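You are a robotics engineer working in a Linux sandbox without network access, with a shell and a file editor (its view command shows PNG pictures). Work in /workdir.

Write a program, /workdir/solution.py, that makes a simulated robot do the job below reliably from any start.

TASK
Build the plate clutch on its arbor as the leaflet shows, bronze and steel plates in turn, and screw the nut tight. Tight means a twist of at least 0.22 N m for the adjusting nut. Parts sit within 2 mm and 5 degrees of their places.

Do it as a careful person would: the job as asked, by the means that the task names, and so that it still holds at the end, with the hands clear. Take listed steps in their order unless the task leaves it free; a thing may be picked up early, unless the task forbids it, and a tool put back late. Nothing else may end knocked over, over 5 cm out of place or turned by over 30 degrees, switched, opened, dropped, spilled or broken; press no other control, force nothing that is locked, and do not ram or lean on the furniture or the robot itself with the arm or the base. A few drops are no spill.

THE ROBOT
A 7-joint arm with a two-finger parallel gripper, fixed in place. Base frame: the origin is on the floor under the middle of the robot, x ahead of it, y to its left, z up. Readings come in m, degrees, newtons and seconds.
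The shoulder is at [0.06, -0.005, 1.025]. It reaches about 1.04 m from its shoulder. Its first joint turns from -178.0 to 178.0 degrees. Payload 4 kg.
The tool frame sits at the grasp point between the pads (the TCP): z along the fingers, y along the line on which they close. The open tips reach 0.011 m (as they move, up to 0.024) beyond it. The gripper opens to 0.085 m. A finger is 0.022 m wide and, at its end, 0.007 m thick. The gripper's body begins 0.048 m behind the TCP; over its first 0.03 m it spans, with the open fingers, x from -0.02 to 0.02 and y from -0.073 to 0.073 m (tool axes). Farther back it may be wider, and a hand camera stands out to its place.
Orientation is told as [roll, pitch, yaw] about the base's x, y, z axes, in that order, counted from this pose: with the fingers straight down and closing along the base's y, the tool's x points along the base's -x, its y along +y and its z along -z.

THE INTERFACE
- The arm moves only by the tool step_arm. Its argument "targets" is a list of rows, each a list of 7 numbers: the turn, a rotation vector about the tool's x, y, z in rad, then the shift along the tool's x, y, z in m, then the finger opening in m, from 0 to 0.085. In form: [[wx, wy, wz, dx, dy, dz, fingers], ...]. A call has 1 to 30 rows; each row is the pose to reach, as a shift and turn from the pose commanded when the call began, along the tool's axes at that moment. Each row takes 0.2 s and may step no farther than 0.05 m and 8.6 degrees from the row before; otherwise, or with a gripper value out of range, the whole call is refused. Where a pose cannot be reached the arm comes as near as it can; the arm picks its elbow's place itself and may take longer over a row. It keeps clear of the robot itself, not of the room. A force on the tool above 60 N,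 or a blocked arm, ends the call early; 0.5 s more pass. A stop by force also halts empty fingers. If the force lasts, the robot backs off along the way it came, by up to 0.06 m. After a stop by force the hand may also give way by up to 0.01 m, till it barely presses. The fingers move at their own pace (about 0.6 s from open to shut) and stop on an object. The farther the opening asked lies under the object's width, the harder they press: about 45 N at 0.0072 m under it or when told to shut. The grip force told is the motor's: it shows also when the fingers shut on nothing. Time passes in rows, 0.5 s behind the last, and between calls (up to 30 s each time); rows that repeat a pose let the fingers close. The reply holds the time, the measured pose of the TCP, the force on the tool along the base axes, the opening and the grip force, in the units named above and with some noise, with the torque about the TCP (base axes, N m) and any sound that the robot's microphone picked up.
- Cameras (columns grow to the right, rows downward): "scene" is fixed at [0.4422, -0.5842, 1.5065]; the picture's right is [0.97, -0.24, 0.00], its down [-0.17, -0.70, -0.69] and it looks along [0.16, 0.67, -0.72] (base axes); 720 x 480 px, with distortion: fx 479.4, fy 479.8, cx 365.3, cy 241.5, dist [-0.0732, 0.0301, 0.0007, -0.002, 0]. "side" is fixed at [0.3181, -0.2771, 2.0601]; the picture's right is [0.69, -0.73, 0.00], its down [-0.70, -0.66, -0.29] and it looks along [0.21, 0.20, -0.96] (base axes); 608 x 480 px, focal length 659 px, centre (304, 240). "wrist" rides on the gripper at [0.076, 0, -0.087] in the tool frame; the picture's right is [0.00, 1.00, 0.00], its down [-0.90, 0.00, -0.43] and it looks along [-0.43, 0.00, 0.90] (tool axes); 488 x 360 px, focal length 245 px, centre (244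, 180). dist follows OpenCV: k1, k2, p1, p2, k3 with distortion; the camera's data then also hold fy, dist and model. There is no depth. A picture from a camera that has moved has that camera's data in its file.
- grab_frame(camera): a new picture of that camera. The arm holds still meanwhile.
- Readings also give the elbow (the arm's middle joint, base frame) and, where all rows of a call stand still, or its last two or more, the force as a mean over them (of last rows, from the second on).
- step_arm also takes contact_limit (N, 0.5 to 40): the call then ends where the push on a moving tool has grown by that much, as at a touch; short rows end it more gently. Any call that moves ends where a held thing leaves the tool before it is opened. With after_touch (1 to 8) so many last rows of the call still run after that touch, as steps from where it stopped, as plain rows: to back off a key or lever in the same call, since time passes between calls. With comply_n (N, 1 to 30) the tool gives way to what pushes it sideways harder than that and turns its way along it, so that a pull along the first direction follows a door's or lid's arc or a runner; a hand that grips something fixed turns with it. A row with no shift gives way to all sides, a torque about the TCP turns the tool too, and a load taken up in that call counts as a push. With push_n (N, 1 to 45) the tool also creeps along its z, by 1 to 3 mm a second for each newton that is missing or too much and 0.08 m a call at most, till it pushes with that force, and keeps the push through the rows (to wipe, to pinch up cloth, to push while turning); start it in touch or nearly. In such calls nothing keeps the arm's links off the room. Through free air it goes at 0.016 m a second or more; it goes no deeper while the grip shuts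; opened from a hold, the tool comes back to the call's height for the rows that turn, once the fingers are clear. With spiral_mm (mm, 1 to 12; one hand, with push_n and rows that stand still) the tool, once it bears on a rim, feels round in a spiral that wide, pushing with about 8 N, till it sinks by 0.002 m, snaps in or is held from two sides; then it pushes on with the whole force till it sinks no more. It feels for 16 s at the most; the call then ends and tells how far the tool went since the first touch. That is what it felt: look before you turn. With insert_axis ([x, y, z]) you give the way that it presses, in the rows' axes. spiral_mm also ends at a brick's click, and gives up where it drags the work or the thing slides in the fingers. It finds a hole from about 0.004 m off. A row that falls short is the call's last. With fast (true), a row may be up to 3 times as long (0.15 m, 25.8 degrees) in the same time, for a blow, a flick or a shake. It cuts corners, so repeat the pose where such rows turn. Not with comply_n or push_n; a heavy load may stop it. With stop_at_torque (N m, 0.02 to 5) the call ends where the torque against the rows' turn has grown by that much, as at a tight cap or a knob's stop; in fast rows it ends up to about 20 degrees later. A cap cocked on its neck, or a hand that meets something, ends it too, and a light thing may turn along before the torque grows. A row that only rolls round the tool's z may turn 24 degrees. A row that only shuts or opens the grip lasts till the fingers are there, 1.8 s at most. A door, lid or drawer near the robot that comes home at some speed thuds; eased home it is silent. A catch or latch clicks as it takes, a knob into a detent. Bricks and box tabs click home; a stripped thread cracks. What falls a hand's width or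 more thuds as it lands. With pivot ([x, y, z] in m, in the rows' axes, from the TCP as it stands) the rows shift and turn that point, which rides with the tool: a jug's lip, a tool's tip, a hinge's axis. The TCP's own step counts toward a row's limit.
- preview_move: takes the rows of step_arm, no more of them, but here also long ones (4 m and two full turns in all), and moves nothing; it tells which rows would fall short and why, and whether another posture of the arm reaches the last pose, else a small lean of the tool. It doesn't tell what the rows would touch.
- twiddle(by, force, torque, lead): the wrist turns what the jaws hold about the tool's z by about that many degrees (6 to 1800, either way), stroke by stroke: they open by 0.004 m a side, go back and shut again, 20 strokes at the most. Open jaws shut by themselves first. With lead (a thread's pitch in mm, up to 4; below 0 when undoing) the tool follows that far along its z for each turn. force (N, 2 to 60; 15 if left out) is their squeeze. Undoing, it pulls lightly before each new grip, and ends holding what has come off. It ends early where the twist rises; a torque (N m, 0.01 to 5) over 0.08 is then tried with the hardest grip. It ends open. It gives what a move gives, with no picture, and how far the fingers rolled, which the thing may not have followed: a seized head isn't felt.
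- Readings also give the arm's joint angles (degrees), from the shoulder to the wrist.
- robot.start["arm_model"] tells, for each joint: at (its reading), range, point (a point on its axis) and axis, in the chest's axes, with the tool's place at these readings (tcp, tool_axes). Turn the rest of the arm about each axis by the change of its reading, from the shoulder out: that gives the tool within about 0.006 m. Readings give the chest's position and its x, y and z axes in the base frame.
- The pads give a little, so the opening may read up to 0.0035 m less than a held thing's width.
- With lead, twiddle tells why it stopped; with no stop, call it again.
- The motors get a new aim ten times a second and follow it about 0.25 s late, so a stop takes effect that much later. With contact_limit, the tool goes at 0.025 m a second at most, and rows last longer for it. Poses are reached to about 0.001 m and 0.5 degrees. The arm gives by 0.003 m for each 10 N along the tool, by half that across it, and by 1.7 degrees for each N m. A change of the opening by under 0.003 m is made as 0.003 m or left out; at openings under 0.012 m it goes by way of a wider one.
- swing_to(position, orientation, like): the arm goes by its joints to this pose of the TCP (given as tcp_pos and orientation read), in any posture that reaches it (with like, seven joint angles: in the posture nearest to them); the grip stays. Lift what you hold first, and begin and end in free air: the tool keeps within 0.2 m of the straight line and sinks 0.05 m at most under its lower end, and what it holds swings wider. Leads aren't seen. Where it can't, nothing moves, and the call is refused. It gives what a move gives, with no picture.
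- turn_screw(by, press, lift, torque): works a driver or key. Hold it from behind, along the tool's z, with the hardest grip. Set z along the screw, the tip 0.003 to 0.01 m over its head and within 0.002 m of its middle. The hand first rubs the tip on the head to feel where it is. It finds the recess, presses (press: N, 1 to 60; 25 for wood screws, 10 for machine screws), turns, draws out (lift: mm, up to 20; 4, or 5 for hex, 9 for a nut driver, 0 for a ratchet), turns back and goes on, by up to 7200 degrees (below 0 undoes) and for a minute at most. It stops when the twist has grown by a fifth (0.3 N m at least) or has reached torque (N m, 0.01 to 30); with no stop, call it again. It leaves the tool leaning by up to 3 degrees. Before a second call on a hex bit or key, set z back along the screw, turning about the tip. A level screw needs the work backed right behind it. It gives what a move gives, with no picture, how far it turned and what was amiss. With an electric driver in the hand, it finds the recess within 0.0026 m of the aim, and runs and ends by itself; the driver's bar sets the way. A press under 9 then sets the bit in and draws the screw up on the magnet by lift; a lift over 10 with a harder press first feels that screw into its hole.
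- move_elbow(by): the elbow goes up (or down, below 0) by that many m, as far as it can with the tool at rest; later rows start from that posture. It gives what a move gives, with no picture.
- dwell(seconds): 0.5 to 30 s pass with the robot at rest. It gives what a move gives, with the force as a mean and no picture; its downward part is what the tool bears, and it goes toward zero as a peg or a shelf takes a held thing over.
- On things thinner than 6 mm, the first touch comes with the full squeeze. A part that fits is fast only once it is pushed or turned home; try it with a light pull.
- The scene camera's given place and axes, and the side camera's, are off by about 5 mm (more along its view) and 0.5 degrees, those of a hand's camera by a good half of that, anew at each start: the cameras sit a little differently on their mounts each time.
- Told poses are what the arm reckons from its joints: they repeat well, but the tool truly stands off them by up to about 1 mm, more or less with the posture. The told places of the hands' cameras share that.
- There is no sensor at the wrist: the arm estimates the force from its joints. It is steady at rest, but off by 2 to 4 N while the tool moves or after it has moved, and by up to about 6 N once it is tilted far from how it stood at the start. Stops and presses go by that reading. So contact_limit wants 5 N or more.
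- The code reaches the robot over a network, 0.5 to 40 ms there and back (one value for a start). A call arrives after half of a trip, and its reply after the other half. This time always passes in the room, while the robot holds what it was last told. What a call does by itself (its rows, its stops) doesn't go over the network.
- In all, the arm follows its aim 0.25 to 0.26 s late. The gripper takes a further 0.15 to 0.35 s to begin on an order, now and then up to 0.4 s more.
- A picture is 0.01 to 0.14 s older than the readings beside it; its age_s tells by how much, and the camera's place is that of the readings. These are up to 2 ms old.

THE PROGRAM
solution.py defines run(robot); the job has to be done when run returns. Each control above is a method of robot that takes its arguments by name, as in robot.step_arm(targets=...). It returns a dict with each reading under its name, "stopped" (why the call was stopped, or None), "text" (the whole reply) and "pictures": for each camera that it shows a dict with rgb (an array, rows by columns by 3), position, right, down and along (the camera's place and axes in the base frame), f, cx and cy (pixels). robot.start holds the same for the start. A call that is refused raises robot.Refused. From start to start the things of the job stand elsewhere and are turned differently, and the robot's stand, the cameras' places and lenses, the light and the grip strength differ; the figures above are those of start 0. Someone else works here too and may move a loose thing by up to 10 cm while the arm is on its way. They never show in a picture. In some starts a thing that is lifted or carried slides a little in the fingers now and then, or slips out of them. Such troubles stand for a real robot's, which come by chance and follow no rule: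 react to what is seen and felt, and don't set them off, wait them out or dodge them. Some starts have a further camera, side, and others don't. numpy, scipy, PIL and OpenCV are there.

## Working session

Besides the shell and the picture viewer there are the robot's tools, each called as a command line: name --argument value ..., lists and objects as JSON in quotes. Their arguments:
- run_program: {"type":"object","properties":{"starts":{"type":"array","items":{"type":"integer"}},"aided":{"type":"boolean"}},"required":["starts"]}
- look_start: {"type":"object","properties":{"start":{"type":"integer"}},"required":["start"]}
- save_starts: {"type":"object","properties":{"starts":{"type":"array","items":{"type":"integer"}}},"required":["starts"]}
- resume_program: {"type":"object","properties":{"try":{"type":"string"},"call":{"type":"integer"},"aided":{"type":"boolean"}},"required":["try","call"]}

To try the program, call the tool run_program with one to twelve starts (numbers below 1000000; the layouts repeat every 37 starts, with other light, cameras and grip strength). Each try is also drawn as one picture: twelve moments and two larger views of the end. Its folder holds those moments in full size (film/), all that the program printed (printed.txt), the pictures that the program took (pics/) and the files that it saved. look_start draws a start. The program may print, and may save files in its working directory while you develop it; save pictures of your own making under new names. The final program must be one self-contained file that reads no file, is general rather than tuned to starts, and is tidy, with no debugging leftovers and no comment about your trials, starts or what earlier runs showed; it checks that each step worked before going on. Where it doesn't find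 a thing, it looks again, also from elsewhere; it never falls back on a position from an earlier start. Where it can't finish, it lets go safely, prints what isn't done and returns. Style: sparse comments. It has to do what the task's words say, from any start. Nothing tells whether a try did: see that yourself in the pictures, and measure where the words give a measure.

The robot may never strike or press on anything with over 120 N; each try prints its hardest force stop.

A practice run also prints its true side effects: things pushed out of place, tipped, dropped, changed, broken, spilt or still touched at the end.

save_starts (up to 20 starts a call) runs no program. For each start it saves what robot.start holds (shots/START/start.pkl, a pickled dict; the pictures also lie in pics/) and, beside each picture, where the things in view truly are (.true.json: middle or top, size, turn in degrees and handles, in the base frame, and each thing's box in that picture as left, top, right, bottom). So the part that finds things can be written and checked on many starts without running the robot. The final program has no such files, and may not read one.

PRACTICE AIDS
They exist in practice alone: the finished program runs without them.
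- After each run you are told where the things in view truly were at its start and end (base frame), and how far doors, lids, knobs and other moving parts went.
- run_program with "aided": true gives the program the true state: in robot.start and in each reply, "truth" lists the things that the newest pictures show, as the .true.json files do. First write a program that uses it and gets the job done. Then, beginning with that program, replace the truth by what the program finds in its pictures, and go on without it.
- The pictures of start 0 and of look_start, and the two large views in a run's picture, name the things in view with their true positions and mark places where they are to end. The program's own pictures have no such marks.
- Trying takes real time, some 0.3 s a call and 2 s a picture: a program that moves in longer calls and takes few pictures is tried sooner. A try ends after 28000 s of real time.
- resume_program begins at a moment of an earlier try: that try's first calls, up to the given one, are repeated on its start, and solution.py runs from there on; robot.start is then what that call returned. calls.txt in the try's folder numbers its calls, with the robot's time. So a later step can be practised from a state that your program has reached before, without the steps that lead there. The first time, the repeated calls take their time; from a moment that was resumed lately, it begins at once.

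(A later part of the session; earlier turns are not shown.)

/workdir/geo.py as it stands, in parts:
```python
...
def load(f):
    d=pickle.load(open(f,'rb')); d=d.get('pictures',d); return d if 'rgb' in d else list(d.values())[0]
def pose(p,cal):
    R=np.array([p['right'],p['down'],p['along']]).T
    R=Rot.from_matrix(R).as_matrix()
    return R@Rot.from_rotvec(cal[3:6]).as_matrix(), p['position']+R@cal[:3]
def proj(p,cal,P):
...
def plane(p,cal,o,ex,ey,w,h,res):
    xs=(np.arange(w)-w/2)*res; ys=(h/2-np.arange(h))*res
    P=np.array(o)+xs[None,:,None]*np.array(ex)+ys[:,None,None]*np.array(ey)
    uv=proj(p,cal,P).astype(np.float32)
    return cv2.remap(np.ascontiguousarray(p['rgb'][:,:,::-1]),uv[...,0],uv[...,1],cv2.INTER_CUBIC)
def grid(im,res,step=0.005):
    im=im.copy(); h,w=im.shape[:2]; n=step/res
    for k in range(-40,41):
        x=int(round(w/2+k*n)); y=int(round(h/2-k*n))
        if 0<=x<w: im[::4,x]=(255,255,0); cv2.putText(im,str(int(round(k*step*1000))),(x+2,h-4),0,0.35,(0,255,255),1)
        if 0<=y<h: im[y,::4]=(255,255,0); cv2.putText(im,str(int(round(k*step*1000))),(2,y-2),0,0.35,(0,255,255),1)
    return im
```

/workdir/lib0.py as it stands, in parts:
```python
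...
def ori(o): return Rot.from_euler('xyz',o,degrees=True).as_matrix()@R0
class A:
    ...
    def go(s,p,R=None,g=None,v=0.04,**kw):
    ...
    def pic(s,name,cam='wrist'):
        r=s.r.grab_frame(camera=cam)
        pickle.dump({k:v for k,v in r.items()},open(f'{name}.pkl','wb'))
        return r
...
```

```bash
cd /workdir; cat > m1.py <<'E'
from geo import *
R='runs/005_start0/'
cal=np.array([0.78,-0.9,-2.26,-5.53,1.61,1.21])*1e-3
res=0.000125
a=grid(plane(load(R+'arb6.pkl'),cal,[0.675,0.010,0.80],[1,0,0],[0,0,1],500,1000,res),res)
b=grid(plane(load(R+'arb5.pkl'),cal,[0.675,0.010,0.80],[1,0,0],[0,0,1],500,1000,res),res)
c=grid(plane(load(R+'arb2.pkl'),cal,[0.675,0.010,0.749],[1,0,0],[0,1,0],900,1000,res),res)
cv2.imwrite('v/a.png',np.hstack([a,b,c]))
ims=[]
for n,o in [('washer',[0.538,0.28,0.763]),('bronze',[0.63,0.208,0.763]),('steel',[0.63,-0.19,0.763]),('collar',[0.72,-0.275,0.763]),('press',[0.558,-0.076,0.751]),('nut',[0.765,-0.084,0.755]),('hub',[0.53,0.122,0.772]),('drum',[0.525,0.022,0.750])]:
    im=plane(load(R+n+'.pkl'),cal,o,[1,0,0],[0,1,0],500,500,0.00014)
    if n=='drum': im=np.clip(im*2.,0,255).astype(np.uint8)
    ims.append(grid(im,0.00014))
cv2.imwrite('v/b.png',np.vstack([np.hstack(ims[:4]),np.hstack(ims[4:])]))
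E
python3 m1.py
```

```text
(no output)
```

View /workdir/v/a.png

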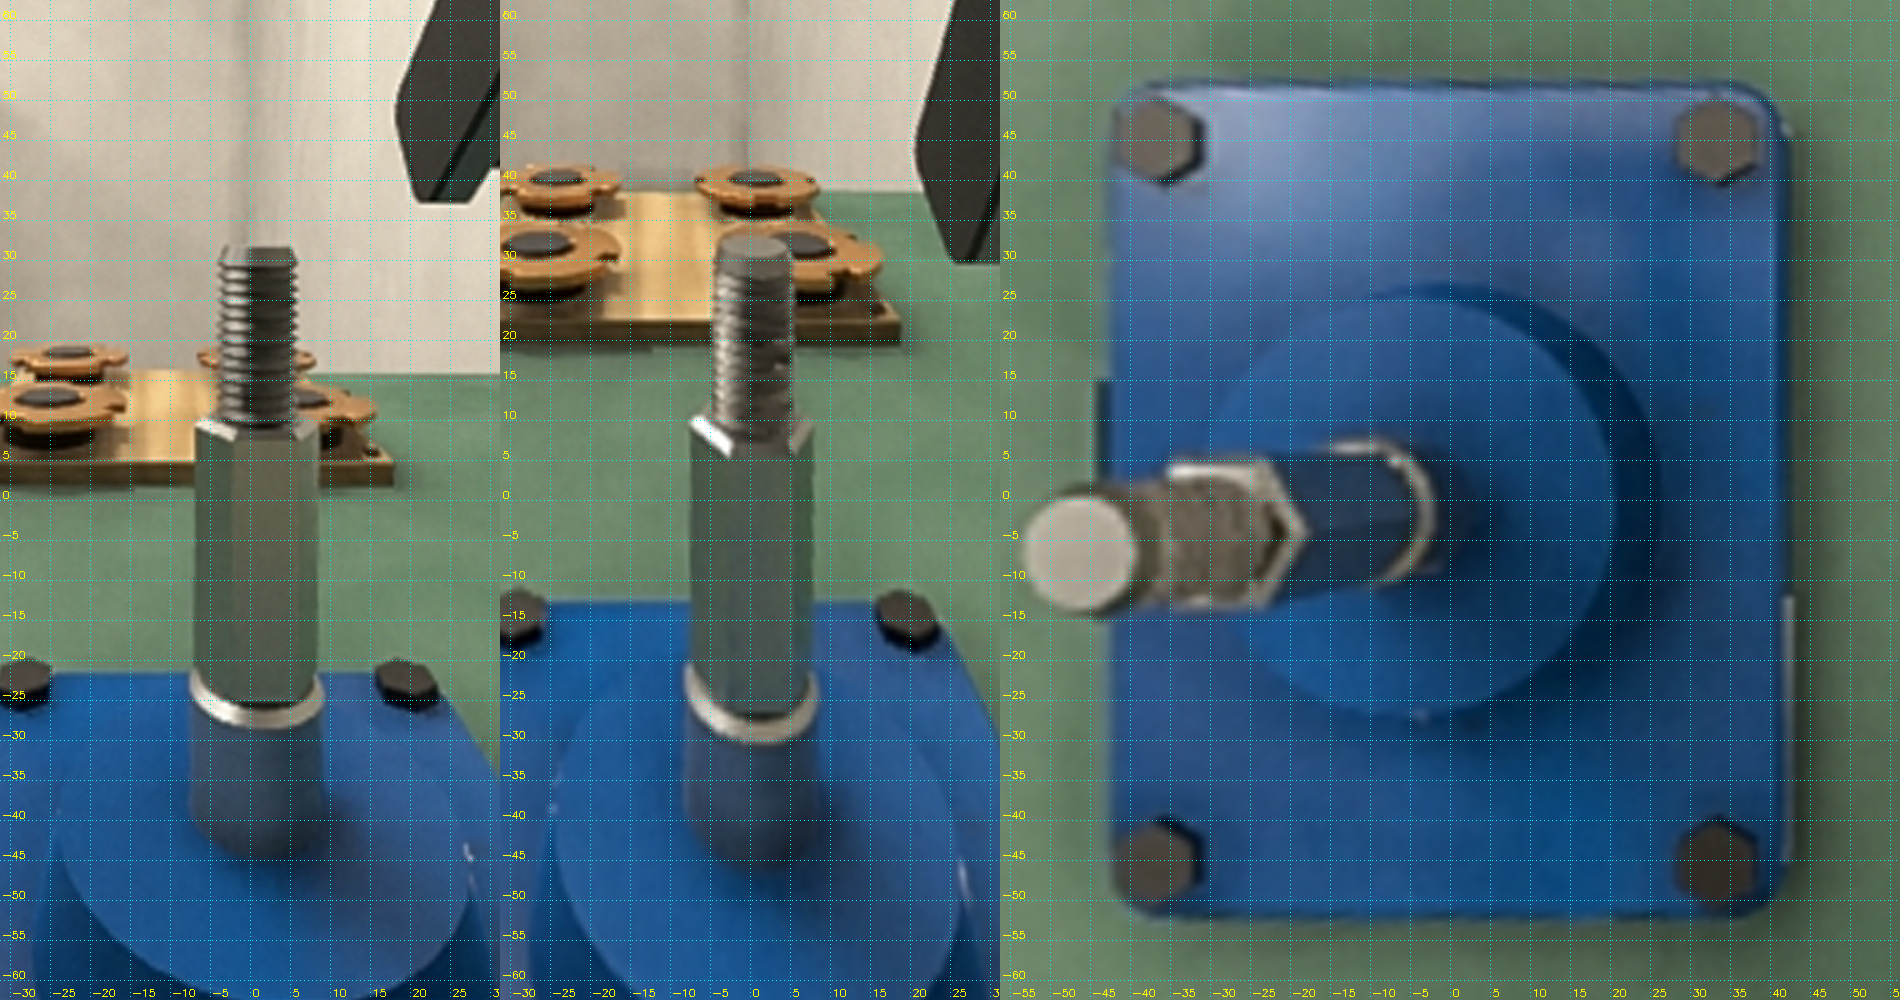

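View /workdir/v/b.png

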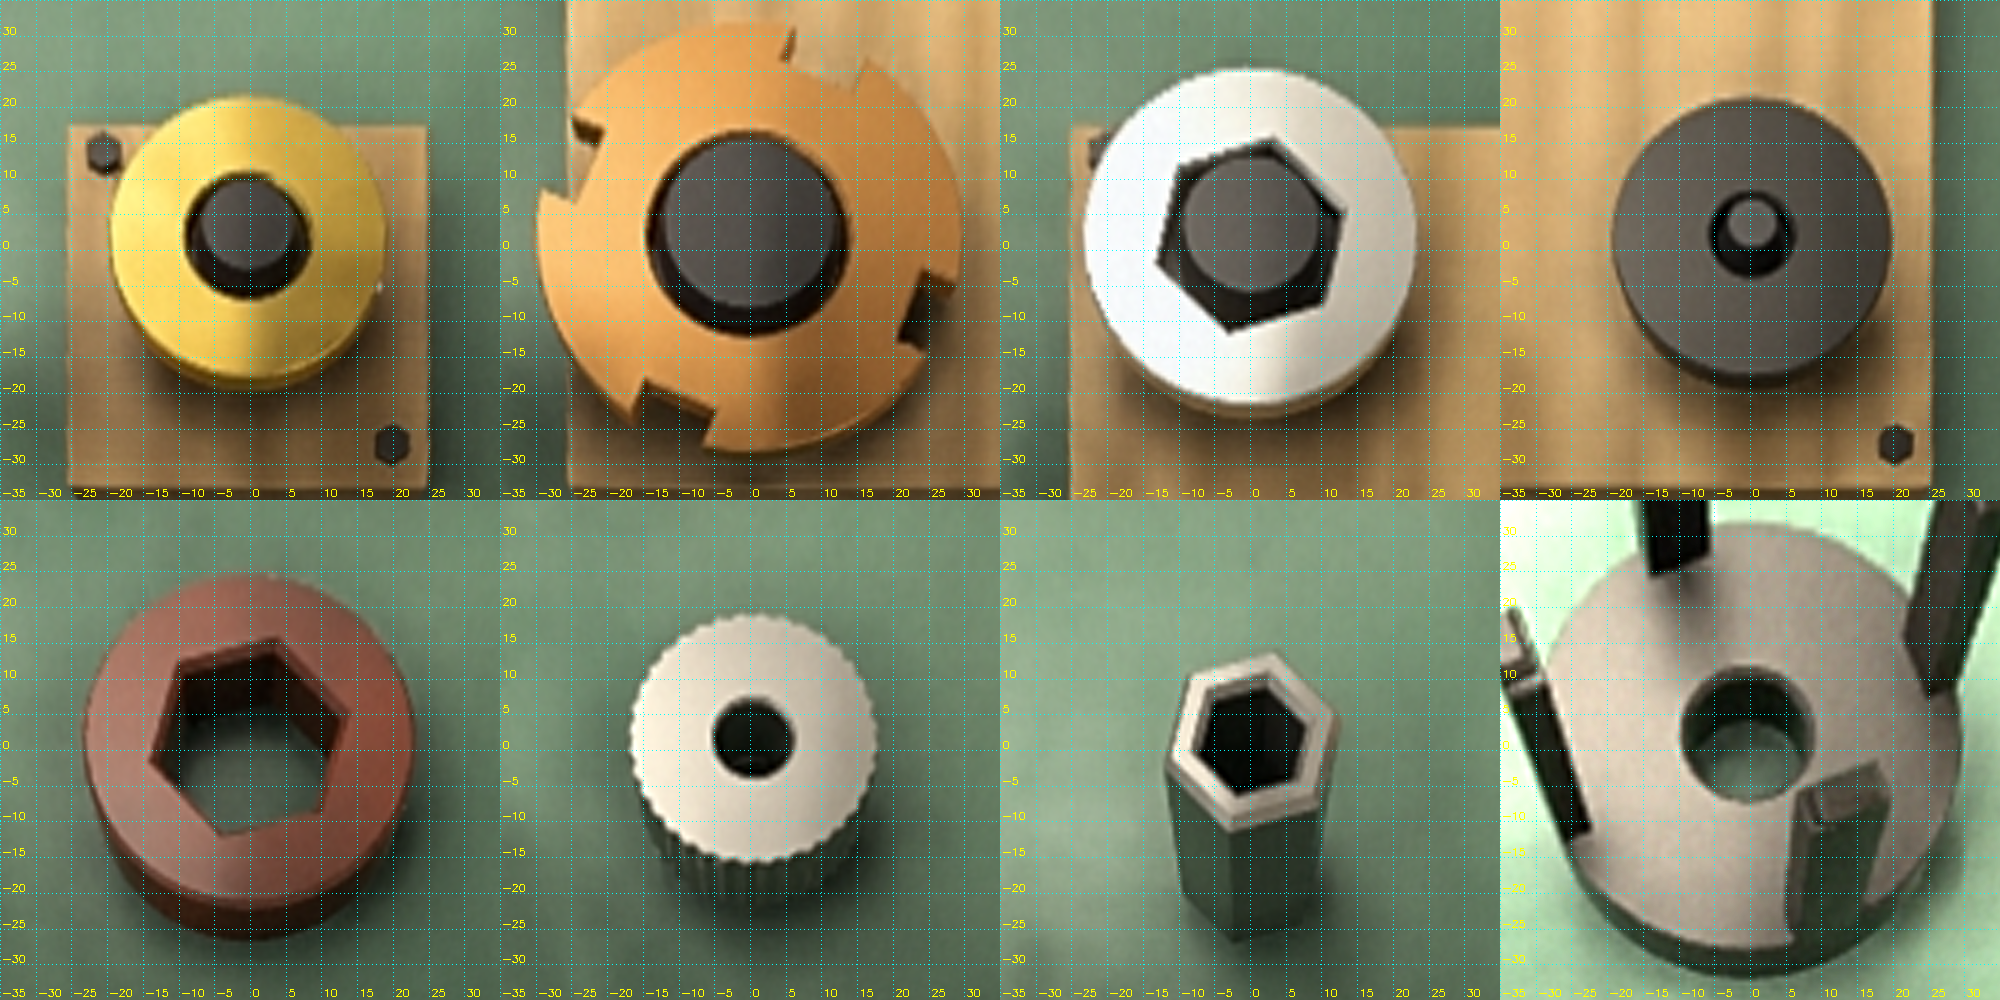

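```bash
cd /workdir; cat > m2.py <<'E'
from geo import *
R='runs/005_start0/'
cal=np.array([0.78,-0.9,-2.26,-5.53,1.61,1.21])*1e-3
th=np.radians(7); ex=np.array([np.sin(th),-np.cos(th),0]); fw=np.array([np.cos(th),np.sin(th),0]); t=np.arctan2(0.193,0.265)
ey=fw*np.sin(t)+np.array([0,0,np.cos(t)])
o=np.array([0.955,0.052,0.873])
a=plane(load(R+'leaf1.pkl'),cal,o+ex*0.12-ey*0.11,ex,ey,900,700,0.0002)
b=plane(load(R+'leaf2.pkl'),cal,o+ex*0.02-ey*0.11,ex,ey,900,700,0.0002)
cv2.imwrite('v/a.png',np.hstack([a,b]))
E
python3 m2.py
```

```text
(no output)
```

View /workdir/v/a.png

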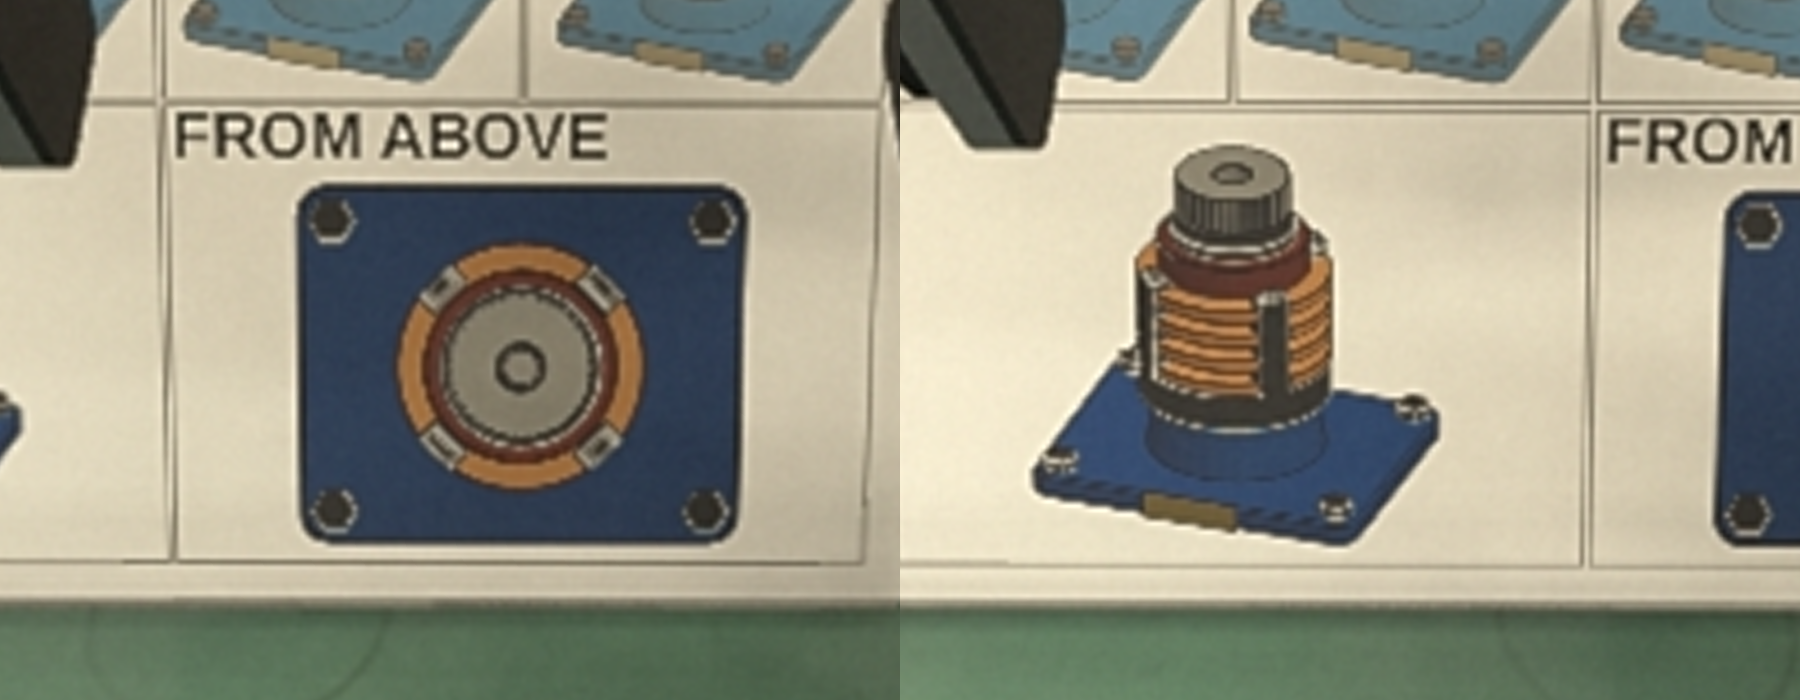

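```bash
cd /workdir; cat > m3.py <<'E'
from geo import *
import json,glob
def pj(p,P):
    R=np.array([p['right'],p['down'],p['along']]); q=(np.array(P,float)-p['position'])@R.T
    K=np.array([[p['f'],0,p['cx']],[0,p.get('fy',p['f']),p['cy']],[0,0,1]])
    return cv2.projectPoints(q.reshape(-1,1,3),np.zeros(3),np.zeros(3),K,np.array(p.get('dist',np.zeros(5)),float))[0].reshape(-1,2)
ims=[]
for s in [3,6,9,4,20,22,31,10]:
    d=pickle.load(open(f'shots/{s}/start.pkl','rb')); p=d['pictures']['scene']; t=np.array(d['tcp_pos'])
    im=np.ascontiguousarray(p['rgb'][:,:,::-1]); im=(255*(im/255)**0.6).astype(np.uint8)
    c=pj(p,t+[0,0,0.07])[0]; k=480/np.linalg.norm(pj(p,t+[0,0,0.07]+p['right']*0.28)[0]-c)
    M=np.array([[k,0,240-k*c[0]],[0,k,240-k*c[1]]]); o=cv2.warpAffine(im,M,(480,480),flags=cv2.INTER_CUBIC)
    for q in [[0,0,0],[-0.076,0,0.087],[0.076,0,0.087],[0,0,0.087],[0,0,0.048]]:
        u=M@np.r_[pj(p,t+q)[0]-.5,1]; cv2.circle(o,tuple(np.round(u).astype(int)),3,(0,0,255),-1)
    cv2.putText(o,str(s),(5,20),0,0.7,(0,0,255),2); ims.append(o)
cv2.imwrite('v/a.png',np.vstack([np.hstack(ims[:4]),np.hstack(ims[4:])]))
for s in range(37):
    T={}
    for f in glob.glob(f'shots/{s}/pics/*.true.json'):
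        for t in json.load(open(f))['things']: T[(t['name'],tuple(t['centre']))]=t
    o=[(k[0].split()[0] if k[0][:6]!='clutch' else k[0].split()[1],round(float(np.hypot(k[1][0]-.06,k[1][1]+.005)),3)) for k in T if 'gear' not in k[0] and 'bush' not in k[0] and 'leaf' not in k[0]]
    o=[x for x in o if x[1]>0.715]
    if o: print(s,sorted(o))
E
python3 m3.py
```

```text
0 [('bronze', 0.729)]
1 [('bronze', 0.759), ('bronze', 0.796), ('steel', 0.723), ('thrust', 0.743)]
4 [('brass', 0.751), ('bronze', 0.729), ('hub', 0.767)]
6 [('bronze', 0.721), ('bronze', 0.741), ('steel', 0.722), ('steel', 0.765), ('thrust', 0.801)]
8 [('bronze', 0.729), ('steel', 0.749), ('steel', 0.785), ('thrust', 0.825)]
9 [('drum', 0.728), ('thrust', 0.733)]
10 [('adjusting', 0.758)]
11 [('steel', 0.719), ('thrust', 0.757)]
12 [('pressure', 0.902), ('steel', 0.74), ('thrust', 0.782)]
13 [('bronze', 0.751), ('pressure', 0.721)]
14 [('steel', 0.719), ('thrust', 0.757)]
15 [('bronze', 0.719)]
16 [('pressure', 0.74)]
17 [('pressure', 0.86), ('steel', 0.719), ('thrust', 0.757)]
18 [('bronze', 0.723)]
20 [('steel', 0.719), ('thrust', 0.757)]
21 [('pressure', 0.732)]
24 [('pressure', 0.778), ('thrust', 0.733)]
25 [('steel', 0.74), ('thrust', 0.782)]
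26 [('adjusting', 0.729)]
27 [('bronze', 0.751), ('drum', 0.731), ('hub', 0.766)]
28 [('bronze', 0.751)]
29 [('bronze', 0.759), ('bronze', 0.796), ('steel', 0.723), ('thrust', 0.743)]
31 [('pressure', 0.729), ('thrust', 0.741)]
33 [('bronze', 0.721), ('bronze', 0.741), ('steel', 0.722), ('steel', 0.765), ('thrust', 0.801)]
36 [('hub', 0.772), ('pressure', 0.766)]
```

View /workdir/v/a.png

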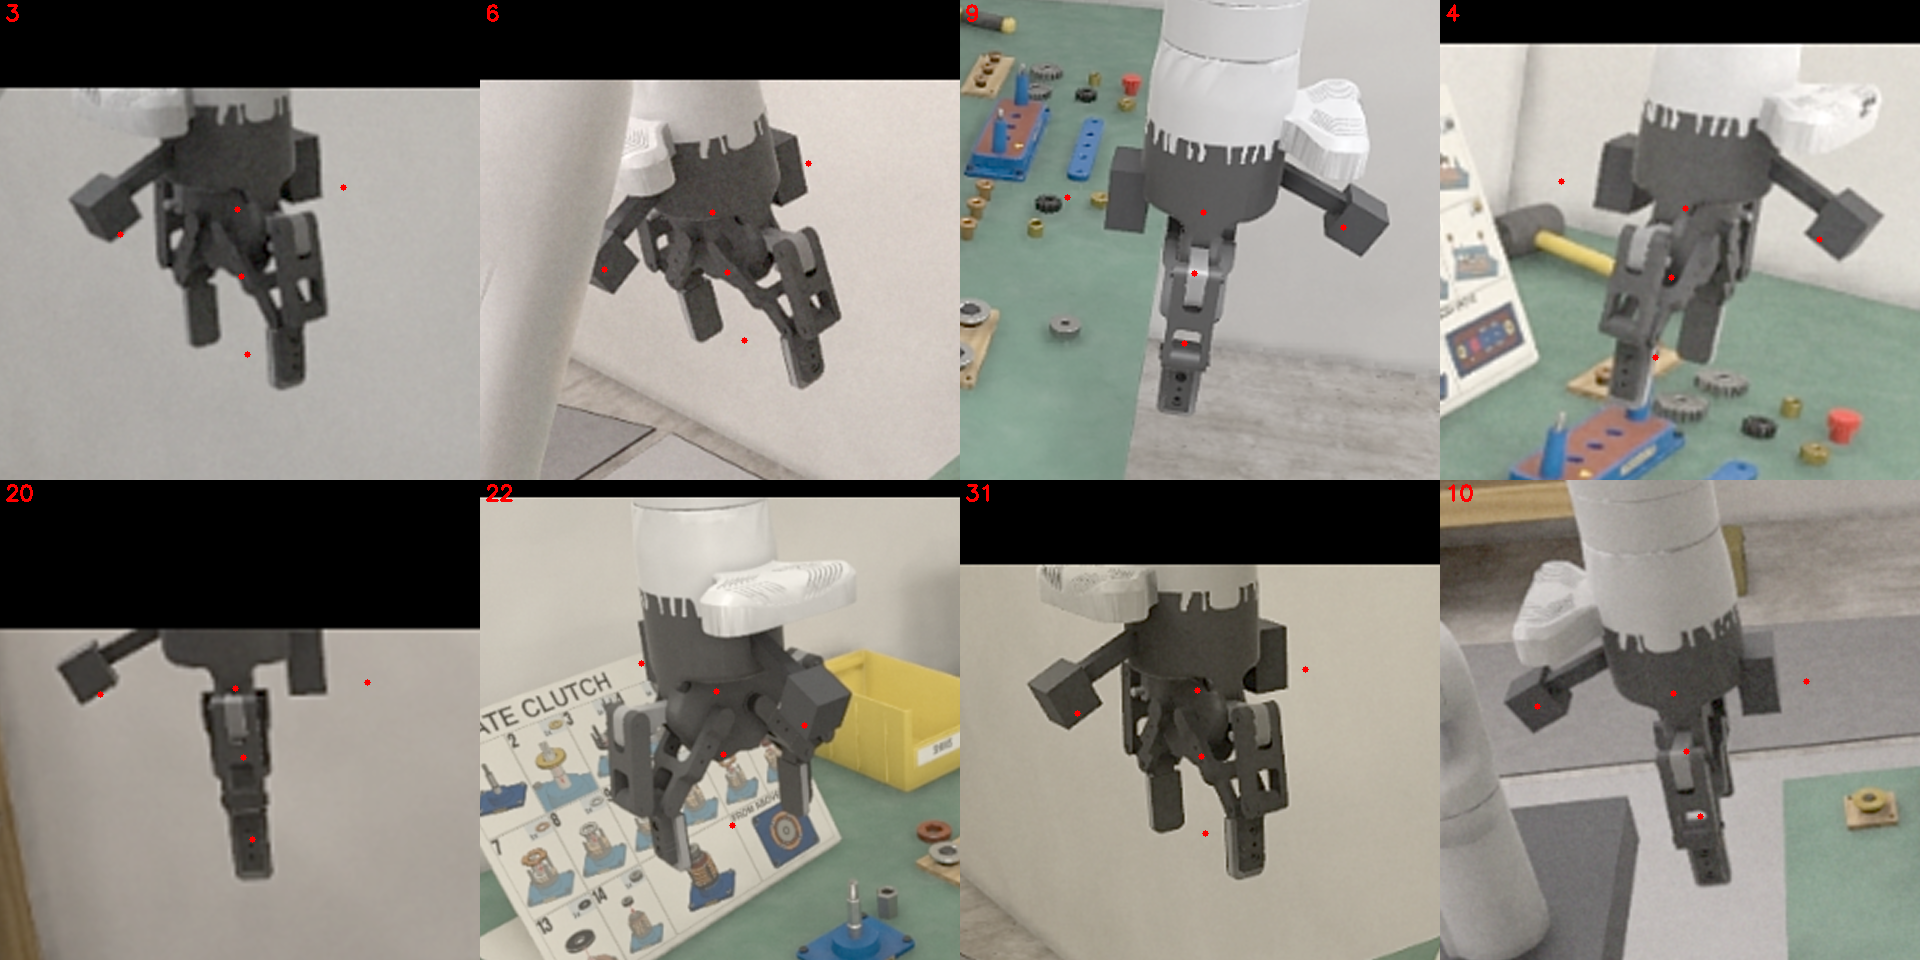

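```bash
cd /workdir; cat >> lib0.py <<'E'
    def sync(s,r):
        s.last=r; s.p=np.array(r['tcp_pos']); s.R=ori(r['orientation'])
    def hold(s,g=None,n=2,**kw):
        if g is not None: s.g=g
        s.last=r=s.r.step_arm(targets=[[0,0,0,0,0,0,s.g]]*n,**kw)
        print('hold',r['clock'],r['tcp_pos'],r['orientation'],r['ft_force'],r['opening'],r['gripper_force'],r['stopped']); return r
E
cat lib0.py > solution.py; cat >> solution.py <<'E'
def run(robot):
    a=A(robot)
    r=robot.swing_to(position=[0.55,0.0,1.0],orientation=[0,0,180],like=[0,30,0,80,0,70,0]); print(r['text']); a.sync(r)
    V=ori([0,0,180])
    a.go([0.55,0.0,1.0],V); a.hold(); a.hold()
    a.go([0.54,-0.16,0.85],V); a.go([0.53,-0.16,0.775],V); a.hold(); a.hold()
    for d in [0.0003,0.0003,0.0003,0.0003,-0.0003,-0.0003,-0.0003,-0.0003,0.001,0.001,-0.001,-0.001]:
        a.go(a.p+[d,0,0]); print(np.round((np.array(a.last['tcp_pos'])-a.p)*1000,1))
    for d in [0.0003,0.0003,0.0003,0.0003,-0.0003,-0.0003,-0.0003,-0.0003,0.001,0.001,-0.001,-0.001]:
        a.go(a.p+[0,d,0]); print(np.round((np.array(a.last['tcp_pos'])-a.p)*1000,1))
    r=robot.dwell(seconds=3); print(r['text'])
    for g in [0.085,0.066,0.058,0.046,0.034,0.022]:
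        a.go([0.53,-0.16,0.770],V,g); a.hold(n=3); a.pic(f'fing{int(g*1000)}')
        a.go([0.53,-0.16,0.745],V,v=0.002,contact_limit=6); a.hold(); 
E
```

```text
(no output)
```

run_program --starts '[0]'

```text
start 0: the program ran to its end; ended at 68 s after 63 calls; force stops 0; side effects: none; picture: runs/006_start0/film.png
truly, at the start (base frame, m): clutch washer middle [0.538, 0.28, 0.761], turned -90.0 degrees; clutch drum middle [0.525, 0.022, 0.762], turned -113.0 degrees; clutch hub middle [0.53, 0.122, 0.756], turned -15.0 degrees; bronze clutch plate middle [0.63, 0.3, 0.761], turned -90.0 degrees; steel clutch plate middle [0.63, -0.19, 0.761], turned -73.0 degrees; bronze clutch plate middle [0.63, 0.208, 0.761], turned -68.0 degrees; steel clutch plate middle [0.63, -0.275, 0.761], turned -39.0 degrees; bronze clutch plate middle [0.722, 0.3, 0.761], turned -46.0 degrees; steel clutch plate middle [0.72, -0.19, 0.761], turned -5.0 degrees; bronze clutch plate middle [0.722, 0.208, 0.761], turned -24.0 degrees; pressure plate middle [0.558, -0.076, 0.745], turned -16.0 degrees; thrust collar middle [0.72, -0.275, 0.761], turned -90.0 degrees; adjusting nut middle [0.765, -0.084, 0.747], turned -64.0 degrees
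truly, at the end (base frame, m): clutch washer middle [0.538, 0.28, 0.761], turned -90.0 degrees; clutch drum middle [0.525, 0.022, 0.762], turned -113.0 degrees; clutch hub middle [0.53, 0.122, 0.756], turned -15.0 degrees; bronze clutch plate middle [0.63, 0.3, 0.761], turned -90.0 degrees; steel clutch plate middle [0.63, -0.19, 0.761], turned -73.0 degrees; bronze clutch plate middle [0.63, 0.208, 0.761], turned -68.0 degrees; steel clutch plate middle [0.63, -0.275, 0.761], turned -39.0 degrees; bronze clutch plate middle [0.722, 0.3, 0.761], turned -46.0 degrees; steel clutch plate middle [0.72, -0.19, 0.761], turned -5.0 degrees; bronze clutch plate middle [0.722, 0.208, 0.761], turned -24.0 degrees; pressure plate middle [0.558, -0.076, 0.745], turned -16.0 degrees; thrust collar middle [0.72, -0.275, 0.761], turned -90.0 degrees; adjusting nut middle [0.765, -0.084, 0.747], turned -64.0 degrees; flanged bush middle [0.675, -0.47, 0.751], turned -90.0 degrees; gear spacer middle [0.595, -0.5, 0.748], turned -90.0 degrees; short gear shaft middle [0.755, -0.477, 0.78], turned -90.0 degrees
5] -> [0.5302, -0.1594, 0.762] [0.1, 0.3, 179.8] [-0.3, 0.3, 1.1] 0.0463 stopped in row 7: the force on the tool changed by as much as was asked; the commanded pose now lies on the row's line, as far along as the tool got []
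hold 58.5 [0.5303, -0.1595, 0.762] [0.1, 0.3, 179.8] [0.0, 0.3, 0.6] 0.0463 0.2 None
go [ 0.53 -0.16  0.77] -> [0.5296, -0.1604, 0.7696] [0.0, -0.2, -179.7] [-0.2, 0.8, -0.5] 0.0343 None []
hold 60.8 [0.5295, -0.1604, 0.7694] [0.0, -0.2, -179.7] [-0.2, 0.8, -0.5] 0.0343 0.0 None
!! clock: 62.4
tcp_pos: [0.5299, -0.1606, 0.7634]
orientation: [0.0, -0.2, -179.7]
ft_force: [-0.1, 0.3, 0.6]
moment: [0.07, 0.01, 0.06]
opening: 0.0343
gripper_force: 0.0
joint angles: [-19.3, 45.7, -0.5, 95.6, 0.6, 38.8, 18.7]
elbow: [0.343, -0.105, 1.318]
joints allow a turn about the tool's z of: [240.0, -210.0]
chest position: [0.0, -0.0, 1.0248]
chest axes: [[1.0, 0.0, 0.0], [0.0, 1.0, 0.0], [0.0, 0.0, 1.0]]
stopped in row 5: the force on the tool changed by as much as was asked; the commanded pose now lies on the row's line, as far along as the tool got
go [ 0.53  -0.16   0.745] -> [0.5299, -0.1606, 0.7634] [0.0, -0.2, -179.7] [-0.1, 0.3, 0.6] 0.0343 stopped in row 5: the force on the tool changed by as much as was asked; the commanded pose now lies on the row's line, as far along as the tool got []
hold 63.3 [0.53, -0.1606, 0.7634] [0.0, -0.2, -179.7] [0.1, 0.3, 0.4] 0.0343 0.0 None
go [ 0.53 -0.16  0.77] -> [0.5302, -0.1592, 0.7698] [0.0, -0.2, 179.8] [0.2, 1.3, 0.9] 0.0223 None []
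hold 65.7 [0.5302, -0.1593, 0.7698] [0.0, -0.2, 179.8] [0.2, 1.3, 0.9] 0.0223 0.0 None
!! clock: 67.4
tcp_pos: [0.5307, -0.1598, 0.7645]
orientation: [0.0, -0.2, 179.8]
ft_force: [0.8, 1.7, 1.4]
moment: [-0.31, 0.0, 0.03]
opening: 0.0223
gripper_force: 0.0
joint angles: [-19.1, 45.7, -0.4, 95.5, 0.5, 38.9, 18.3]
elbow: [0.3431, -0.104, 1.319]
joints allow a turn about the tool's z of: [240.0, -210.0]
chest position: [0.0, -0.0, 1.0248]
chest axes: [[1.0, 0.0, 0.0], [0.0, 1.0, 0.0], [0.0, 0.0, 1.0]]
stopped in row 6: the force on the tool changed by as much as was asked; the commanded pose now lies on the row's line, as far along as the tool got
go [ 0.53  -0.16   0.745] -> [0.5307, -0.1598, 0.7645] [0.0, -0.2, 179.8] [0.8, 1.7, 1.4] 0.0223 stopped in row 6: the force on the tool changed by as much as was asked; the commanded pose now lies on the row's line, as far along as the tool got []
hold 68.3 [0.5307, -0.1598, 0.7645] [0.0, -0.2, 179.8] [0.8, 1.7, 1.1] 0.0223 0.1 None
```

```bash
cd /workdir; cat runs/006_start0/printed.txt | grep -v -E "^chest|^elbow|^joints allow" | cut -c1-220
```

```text
clock: 7.8
tcp_pos: [0.5495, 0.0002, 1.0001]
orientation: [-0.2, 0.0, -179.8]
ft_force: [1.0, 0.4, 1.1]
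moment: [-0.08, 0.14, -0.07]
opening: 0.0852
gripper_force: 0.0
joint angles: [-1.5, 26.7, -1.9, 80.2, 0.6, 73.1, -0.2]
go [0.55 0.   1.  ] -> [0.5509, 0.0, 1.0001] [0.3, -0.1, 179.7] [0.8, 0.0, 1.4] 0.0852 None []
hold 9.4 [0.5508, 0.0, 1.0001] [0.3, -0.1, 179.7] [0.8, 0.0, 1.4] 0.0852 0.0 None
hold 10.4 [0.5508, 0.0, 1.0001] [0.3, -0.1, 179.7] [0.8, 0.0, 1.4] 0.0852 0.1 None
go [ 0.54 -0.16  0.85] -> [0.5394, -0.1612, 0.8503] [0.1, -0.2, 179.7] [1.3, 0.7, 2.0] 0.0852 None []
go [ 0.53  -0.16   0.775] -> [0.53, -0.1608, 0.7755] [0.3, -0.2, 179.7] [0.7, 0.9, 1.0] 0.0852 None []
hold 13.9 [0.5297, -0.1609, 0.7756] [0.3, -0.1, 179.7] [1.0, 0.7, 0.8] 0.0852 0.0 None
hold 14.9 [0.5297, -0.1609, 0.7755] [0.3, -0.1, 179.7] [1.0, 0.7, 0.8] 0.0852 0.0 None
go [ 0.5303 -0.16    0.775 ] -> [0.5305, -0.1613, 0.7756] [0.3, -0.1, 179.7] [0.8, 0.4, 0.9] 0.0852 None []
[ 0.2 -1.3  0.6]
go [ 0.5306 -0.16    0.775 ] -> [0.5305, -0.1613, 0.7755] [0.3, -0.1, 179.7] [0.8, 0.4, 0.9] 0.0852 None []
[-0.1 -1.3  0.5]
go [ 0.5309 -0.16    0.775 ] -> [0.5305, -0.1613, 0.7756] [0.3, -0.1, 179.7] [0.7, 0.3, 0.9] 0.0852 None []
[-0.4 -1.3  0.6]
go [ 0.5312 -0.16    0.775 ] -> [0.5305, -0.1613, 0.7756] [0.3, -0.1, 179.7] [0.7, 0.3, 0.9] 0.0852 None []
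[-0.7 -1.3  0.6]
go [ 0.5309 -0.16    0.775 ] -> [0.5305, -0.1613, 0.7756] [0.3, -0.1, 179.7] [0.8, 0.3, 0.9] 0.0852 None []
[-0.4 -1.3  0.6]
go [ 0.5306 -0.16    0.775 ] -> [0.5305, -0.1613, 0.7756] [0.3, -0.1, 179.7] [0.7, 0.3, 0.9] 0.0852 None []
[-0.1 -1.3  0.6]
go [ 0.5303 -0.16    0.775 ] -> [0.5305, -0.1613, 0.7756] [0.3, -0.1, 179.7] [0.7, 0.3, 1.0] 0.0852 None []
[ 0.2 -1.3  0.6]
go [ 0.53  -0.16   0.775] -> [0.53, -0.1612, 0.7757] [0.3, -0.1, 179.7] [0.7, 0.5, 1.0] 0.0852 None []
[ 0.  -1.2  0.7]
go [ 0.531 -0.16   0.775] -> [0.5309, -0.1614, 0.7755] [0.3, -0.1, 179.7] [0.9, 0.4, 0.8] 0.0852 None []
[-0.1 -1.4  0.5]
go [ 0.532 -0.16   0.775] -> [0.5322, -0.1605, 0.7755] [0.3, -0.1, 179.7] [0.7, 0.8, 1.1] 0.0852 None []
[ 0.2 -0.5  0.5]
go [ 0.531 -0.16   0.775] -> [0.5312, -0.1605, 0.7753] [0.3, -0.1, 179.7] [1.5, 0.8, 0.9] 0.0852 None []
[ 0.2 -0.5  0.3]
go [ 0.53  -0.16   0.775] -> [0.5301, -0.1609, 0.7757] [0.3, -0.1, 179.7] [1.2, 0.8, 1.0] 0.0852 None []
[ 0.1 -0.9  0.7]
go [ 0.53   -0.1597  0.775 ] -> [0.5301, -0.1608, 0.7757] [0.3, -0.1, 179.7] [1.3, 0.8, 1.0] 0.0852 None []
[ 0.1 -1.1  0.7]
go [ 0.53   -0.1594  0.775 ] -> [0.5302, -0.16, 0.7753] [0.3, -0.1, 179.7] [1.4, 0.8, 0.8] 0.0852 None []
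[ 0.2 -0.6  0.3]
go [ 0.53   -0.1591  0.775 ] -> [0.5302, -0.1601, 0.7754] [0.3, -0.1, 179.7] [1.4, 0.8, 0.8] 0.0852 None []
[ 0.2 -1.   0.4]
go [ 0.53   -0.1588  0.775 ] -> [0.5302, -0.1601, 0.7754] [0.3, -0.1, 179.7] [1.4, 0.8, 0.7] 0.0852 None []
[ 0.2 -1.3  0.4]
go [ 0.53   -0.1591  0.775 ] -> [0.5302, -0.1601, 0.7754] [0.3, -0.1, 179.7] [1.4, 0.8, 0.8] 0.0852 None []
[ 0.2 -1.   0.4]
go [ 0.53   -0.1594  0.775 ] -> [0.5302, -0.1601, 0.7754] [0.3, -0.1, 179.7] [1.4, 0.8, 0.7] 0.0852 None []
[ 0.2 -0.7  0.4]
go [ 0.53   -0.1597  0.775 ] -> [0.5302, -0.1601, 0.7754] [0.3, -0.1, 179.7] [1.4, 0.8, 0.7] 0.0852 None []
[ 0.2 -0.4  0.4]
go [ 0.53  -0.16   0.775] -> [0.5299, -0.1613, 0.7754] [0.3, -0.1, 179.7] [1.3, 0.6, 1.1] 0.0852 None []
[-0.1 -1.3  0.4]
go [ 0.53  -0.159  0.775] -> [0.5302, -0.1601, 0.7754] [0.3, -0.1, 179.7] [1.1, 0.5, 1.3] 0.0852 None []
[ 0.2 -1.1  0.4]
go [ 0.53  -0.158  0.775] -> [0.5304, -0.1591, 0.7757] [0.3, -0.1, 179.7] [0.8, 0.3, 1.5] 0.0852 None []
[ 0.4 -1.1  0.7]
go [ 0.53  -0.159  0.775] -> [0.53, -0.1603, 0.7757] [0.3, -0.1, 179.7] [1.2, 0.6, 1.2] 0.0852 None []
[ 0.  -1.3  0.7]
go [ 0.53  -0.16   0.775] -> [0.5298, -0.1614, 0.7756] [0.3, -0.1, 179.7] [1.1, 0.7, 1.3] 0.0852 None []
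[-0.2 -1.4  0.6]
clock: 35.7
tcp_pos: [0.5298, -0.1613, 0.7755]
orientation: [0.3, -0.1, 179.7]
ft_force: [1.0, 0.7, 1.3]
mean force: [1.07, 0.74, 1.3]
moment: [-0.04, 0.05, -0.02]
opening: 0.0852
gripper_force: 0.0
joint angles: [-19.0, 44.4, -0.1, 95.5, 0.5, 40.1, 18.2]
go [ 0.53 -0.16  0.77] -> [0.5303, -0.1612, 0.7704] [0.3, -0.1, 179.7] [1.0, 1.2, 1.1] 0.0852 None []
hold 37.6 [0.5302, -0.1612, 0.7706] [0.3, -0.1, 179.7] [0.9, 1.2, 1.0] 0.0852 0.0 None
!! clock: 40.8
tcp_pos: [0.5301, -0.1611, 0.7511]
orientation: [0.0, 0.0, 179.8]
ft_force: [-0.2, 1.8, 1.7]
moment: [-0.28, -0.05, -0.03]
opening: 0.0852
gripper_force: 0.4
joint angles: [-19.3, 47.0, -0.3, 95.9, 0.4, 37.0, 18.5]
stopped in row 13: the force on the tool changed by as much as was asked; the commanded pose now lies on the row's line, as far along as the tool got
go [ 0.53  -0.16   0.745] -> [0.5301, -0.1611, 0.7511] [0.0, 0.0, 179.8] [-0.2, 1.8, 1.7] 0.0852 stopped in row 13: the force on the tool changed by as much as was asked; the commanded pose now lies on the row's line, as
hold 41.7 [0.5301, -0.1611, 0.7511] [0.0, 0.0, 179.8] [-0.4, 2.0, 1.5] 0.0852 0.1 None
go [ 0.53 -0.16  0.77] -> [0.5298, -0.1599, 0.7699] [0.0, 0.0, 179.8] [-0.4, 1.4, 1.3] 0.0665 None []
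hold 44.1 [0.5297, -0.1599, 0.77] [0.0, 0.0, 179.8] [-0.4, 1.4, 1.3] 0.0665 0.1 None
!! clock: 46.6
tcp_pos: [0.5303, -0.1603, 0.7574]
orientation: [0.0, 0.0, 179.8]
ft_force: [0.6, 2.0, 2.4]
moment: [-0.25, 0.07, -0.14]
opening: 0.0665
gripper_force: 0.2
joint angles: [-19.2, 46.3, -0.3, 95.9, 0.4, 37.8, 18.4]
stopped in row 10: the force on the tool changed by as much as was asked; the commanded pose now lies on the row's line, as far along as the tool got
go [ 0.53  -0.16   0.745] -> [0.5303, -0.1603, 0.7574] [0.0, 0.0, 179.8] [0.6, 2.0, 2.4] 0.0665 stopped in row 10: the force on the tool changed by as much as was asked; the commanded pose now lies on the row's line, as 
hold 47.5 [0.5303, -0.1603, 0.7575] [0.0, 0.0, 179.8] [0.6, 2.1, 2.0] 0.0665 0.6 None
go [ 0.53 -0.16  0.77] -> [0.5294, -0.16, 0.7705] [0.0, -0.1, -179.7] [1.0, 0.6, 2.0] 0.0583 None []
hold 49.9 [0.5293, -0.1599, 0.7704] [0.0, -0.1, -179.7] [1.0, 0.7, 2.0] 0.0583 0.1 None
!! clock: 52.3
tcp_pos: [0.5292, -0.16, 0.7597]
orientation: [0.0, -0.1, -179.7]
ft_force: [1.0, 0.2, 1.7]
moment: [0.07, 0.01, -0.05]
opening: 0.0583
gripper_force: 0.1
joint angles: [-19.3, 46.1, -0.5, 95.9, 0.6, 38.1, 18.7]
stopped in row 9: the force on the tool changed by as much as was asked; the commanded pose now lies on the row's line, as far along as the tool got
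go [ 0.53  -0.16   0.745] -> [0.5292, -0.16, 0.7597] [0.0, -0.1, -179.7] [1.0, 0.2, 1.7] 0.0583 stopped in row 9: the force on the tool changed by as much as was asked; the commanded pose now lies on the row's line, as f
hold 53.2 [0.5292, -0.1601, 0.7597] [0.0, -0.1, -179.7] [0.9, 0.2, 1.3] 0.0583 0.0 None
go [ 0.53 -0.16  0.77] -> [0.53, -0.1592, 0.7699] [0.1, 0.3, 179.8] [0.6, -0.6, 0.6] 0.0463 None []
hold 55.5 [0.5298, -0.1592, 0.7697] [0.1, 0.3, 179.8] [0.6, -0.6, 0.6] 0.0463 0.1 None
!! clock: 57.5
tcp_pos: [0.5302, -0.1594, 0.762]
orientation: [0.1, 0.3, 179.8]
ft_force: [-0.3, 0.3, 1.1]
moment: [0.17, -0.06, 0.07]
opening: 0.0463
gripper_force: 0.0
joint angles: [-19.2, 45.7, -0.4, 96.2, 0.4, 37.8, 18.3]
stopped in row 7: the force on the tool changed by as much as was asked; the commanded pose now lies on the row's line, as far along as the tool got
go [ 0.53  -0.16   0.745] -> [0.5302, -0.1594, 0.762] [0.1, 0.3, 179.8] [-0.3, 0.3, 1.1] 0.0463 stopped in row 7: the force on the tool changed by as much as was asked; the commanded pose now lies on the row's line, as f
hold 58.5 [0.5303, -0.1595, 0.762] [0.1, 0.3, 179.8] [0.0, 0.3, 0.6] 0.0463 0.2 None
go [ 0.53 -0.16  0.77] -> [0.5296, -0.1604, 0.7696] [0.0, -0.2, -179.7] [-0.2, 0.8, -0.5] 0.0343 None []
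hold 60.8 [0.5295, -0.1604, 0.7694] [0.0, -0.2, -179.7] [-0.2, 0.8, -0.5] 0.0343 0.0 None
!! clock: 62.4
tcp_pos: [0.5299, -0.1606, 0.7634]
orientation: [0.0, -0.2, -179.7]
ft_force: [-0.1, 0.3, 0.6]
moment: [0.07, 0.01, 0.06]
opening: 0.0343
gripper_force: 0.0
joint angles: [-19.3, 45.7, -0.5, 95.6, 0.6, 38.8, 18.7]
stopped in row 5: the force on the tool changed by as much as was asked; the commanded pose now lies on the row's line, as far along as the tool got
go [ 0.53  -0.16   0.745] -> [0.5299, -0.1606, 0.7634] [0.0, -0.2, -179.7] [-0.1, 0.3, 0.6] 0.0343 stopped in row 5: the force on the tool changed by as much as was asked; the commanded pose now lies on the row's line, a
hold 63.3 [0.53, -0.1606, 0.7634] [0.0, -0.2, -179.7] [0.1, 0.3, 0.4] 0.0343 0.0 None
go [ 0.53 -0.16  0.77] -> [0.5302, -0.1592, 0.7698] [0.0, -0.2, 179.8] [0.2, 1.3, 0.9] 0.0223 None []
hold 65.7 [0.5302, -0.1593, 0.7698] [0.0, -0.2, 179.8] [0.2, 1.3, 0.9] 0.0223 0.0 None
!! clock: 67.4
tcp_pos: [0.5307, -0.1598, 0.7645]
orientation: [0.0, -0.2, 179.8]
ft_force: [0.8, 1.7, 1.4]
moment: [-0.31, 0.0, 0.03]
opening: 0.0223
gripper_force: 0.0
joint angles: [-19.1, 45.7, -0.4, 95.5, 0.5, 38.9, 18.3]
stopped in row 6: the force on the tool changed by as much as was asked; the commanded pose now lies on the row's line, as far along as the tool got
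go [ 0.53  -0.16   0.745] -> [0.5307, -0.1598, 0.7645] [0.0, -0.2, 179.8] [0.8, 1.7, 1.4] 0.0223 stopped in row 6: the force on the tool changed by as much as was asked; the commanded pose now lies on the row's line, as 
hold 68.3 [0.5307, -0.1598, 0.7645] [0.0, -0.2, 179.8] [0.8, 1.7, 1.1] 0.0223 0.1 None
```

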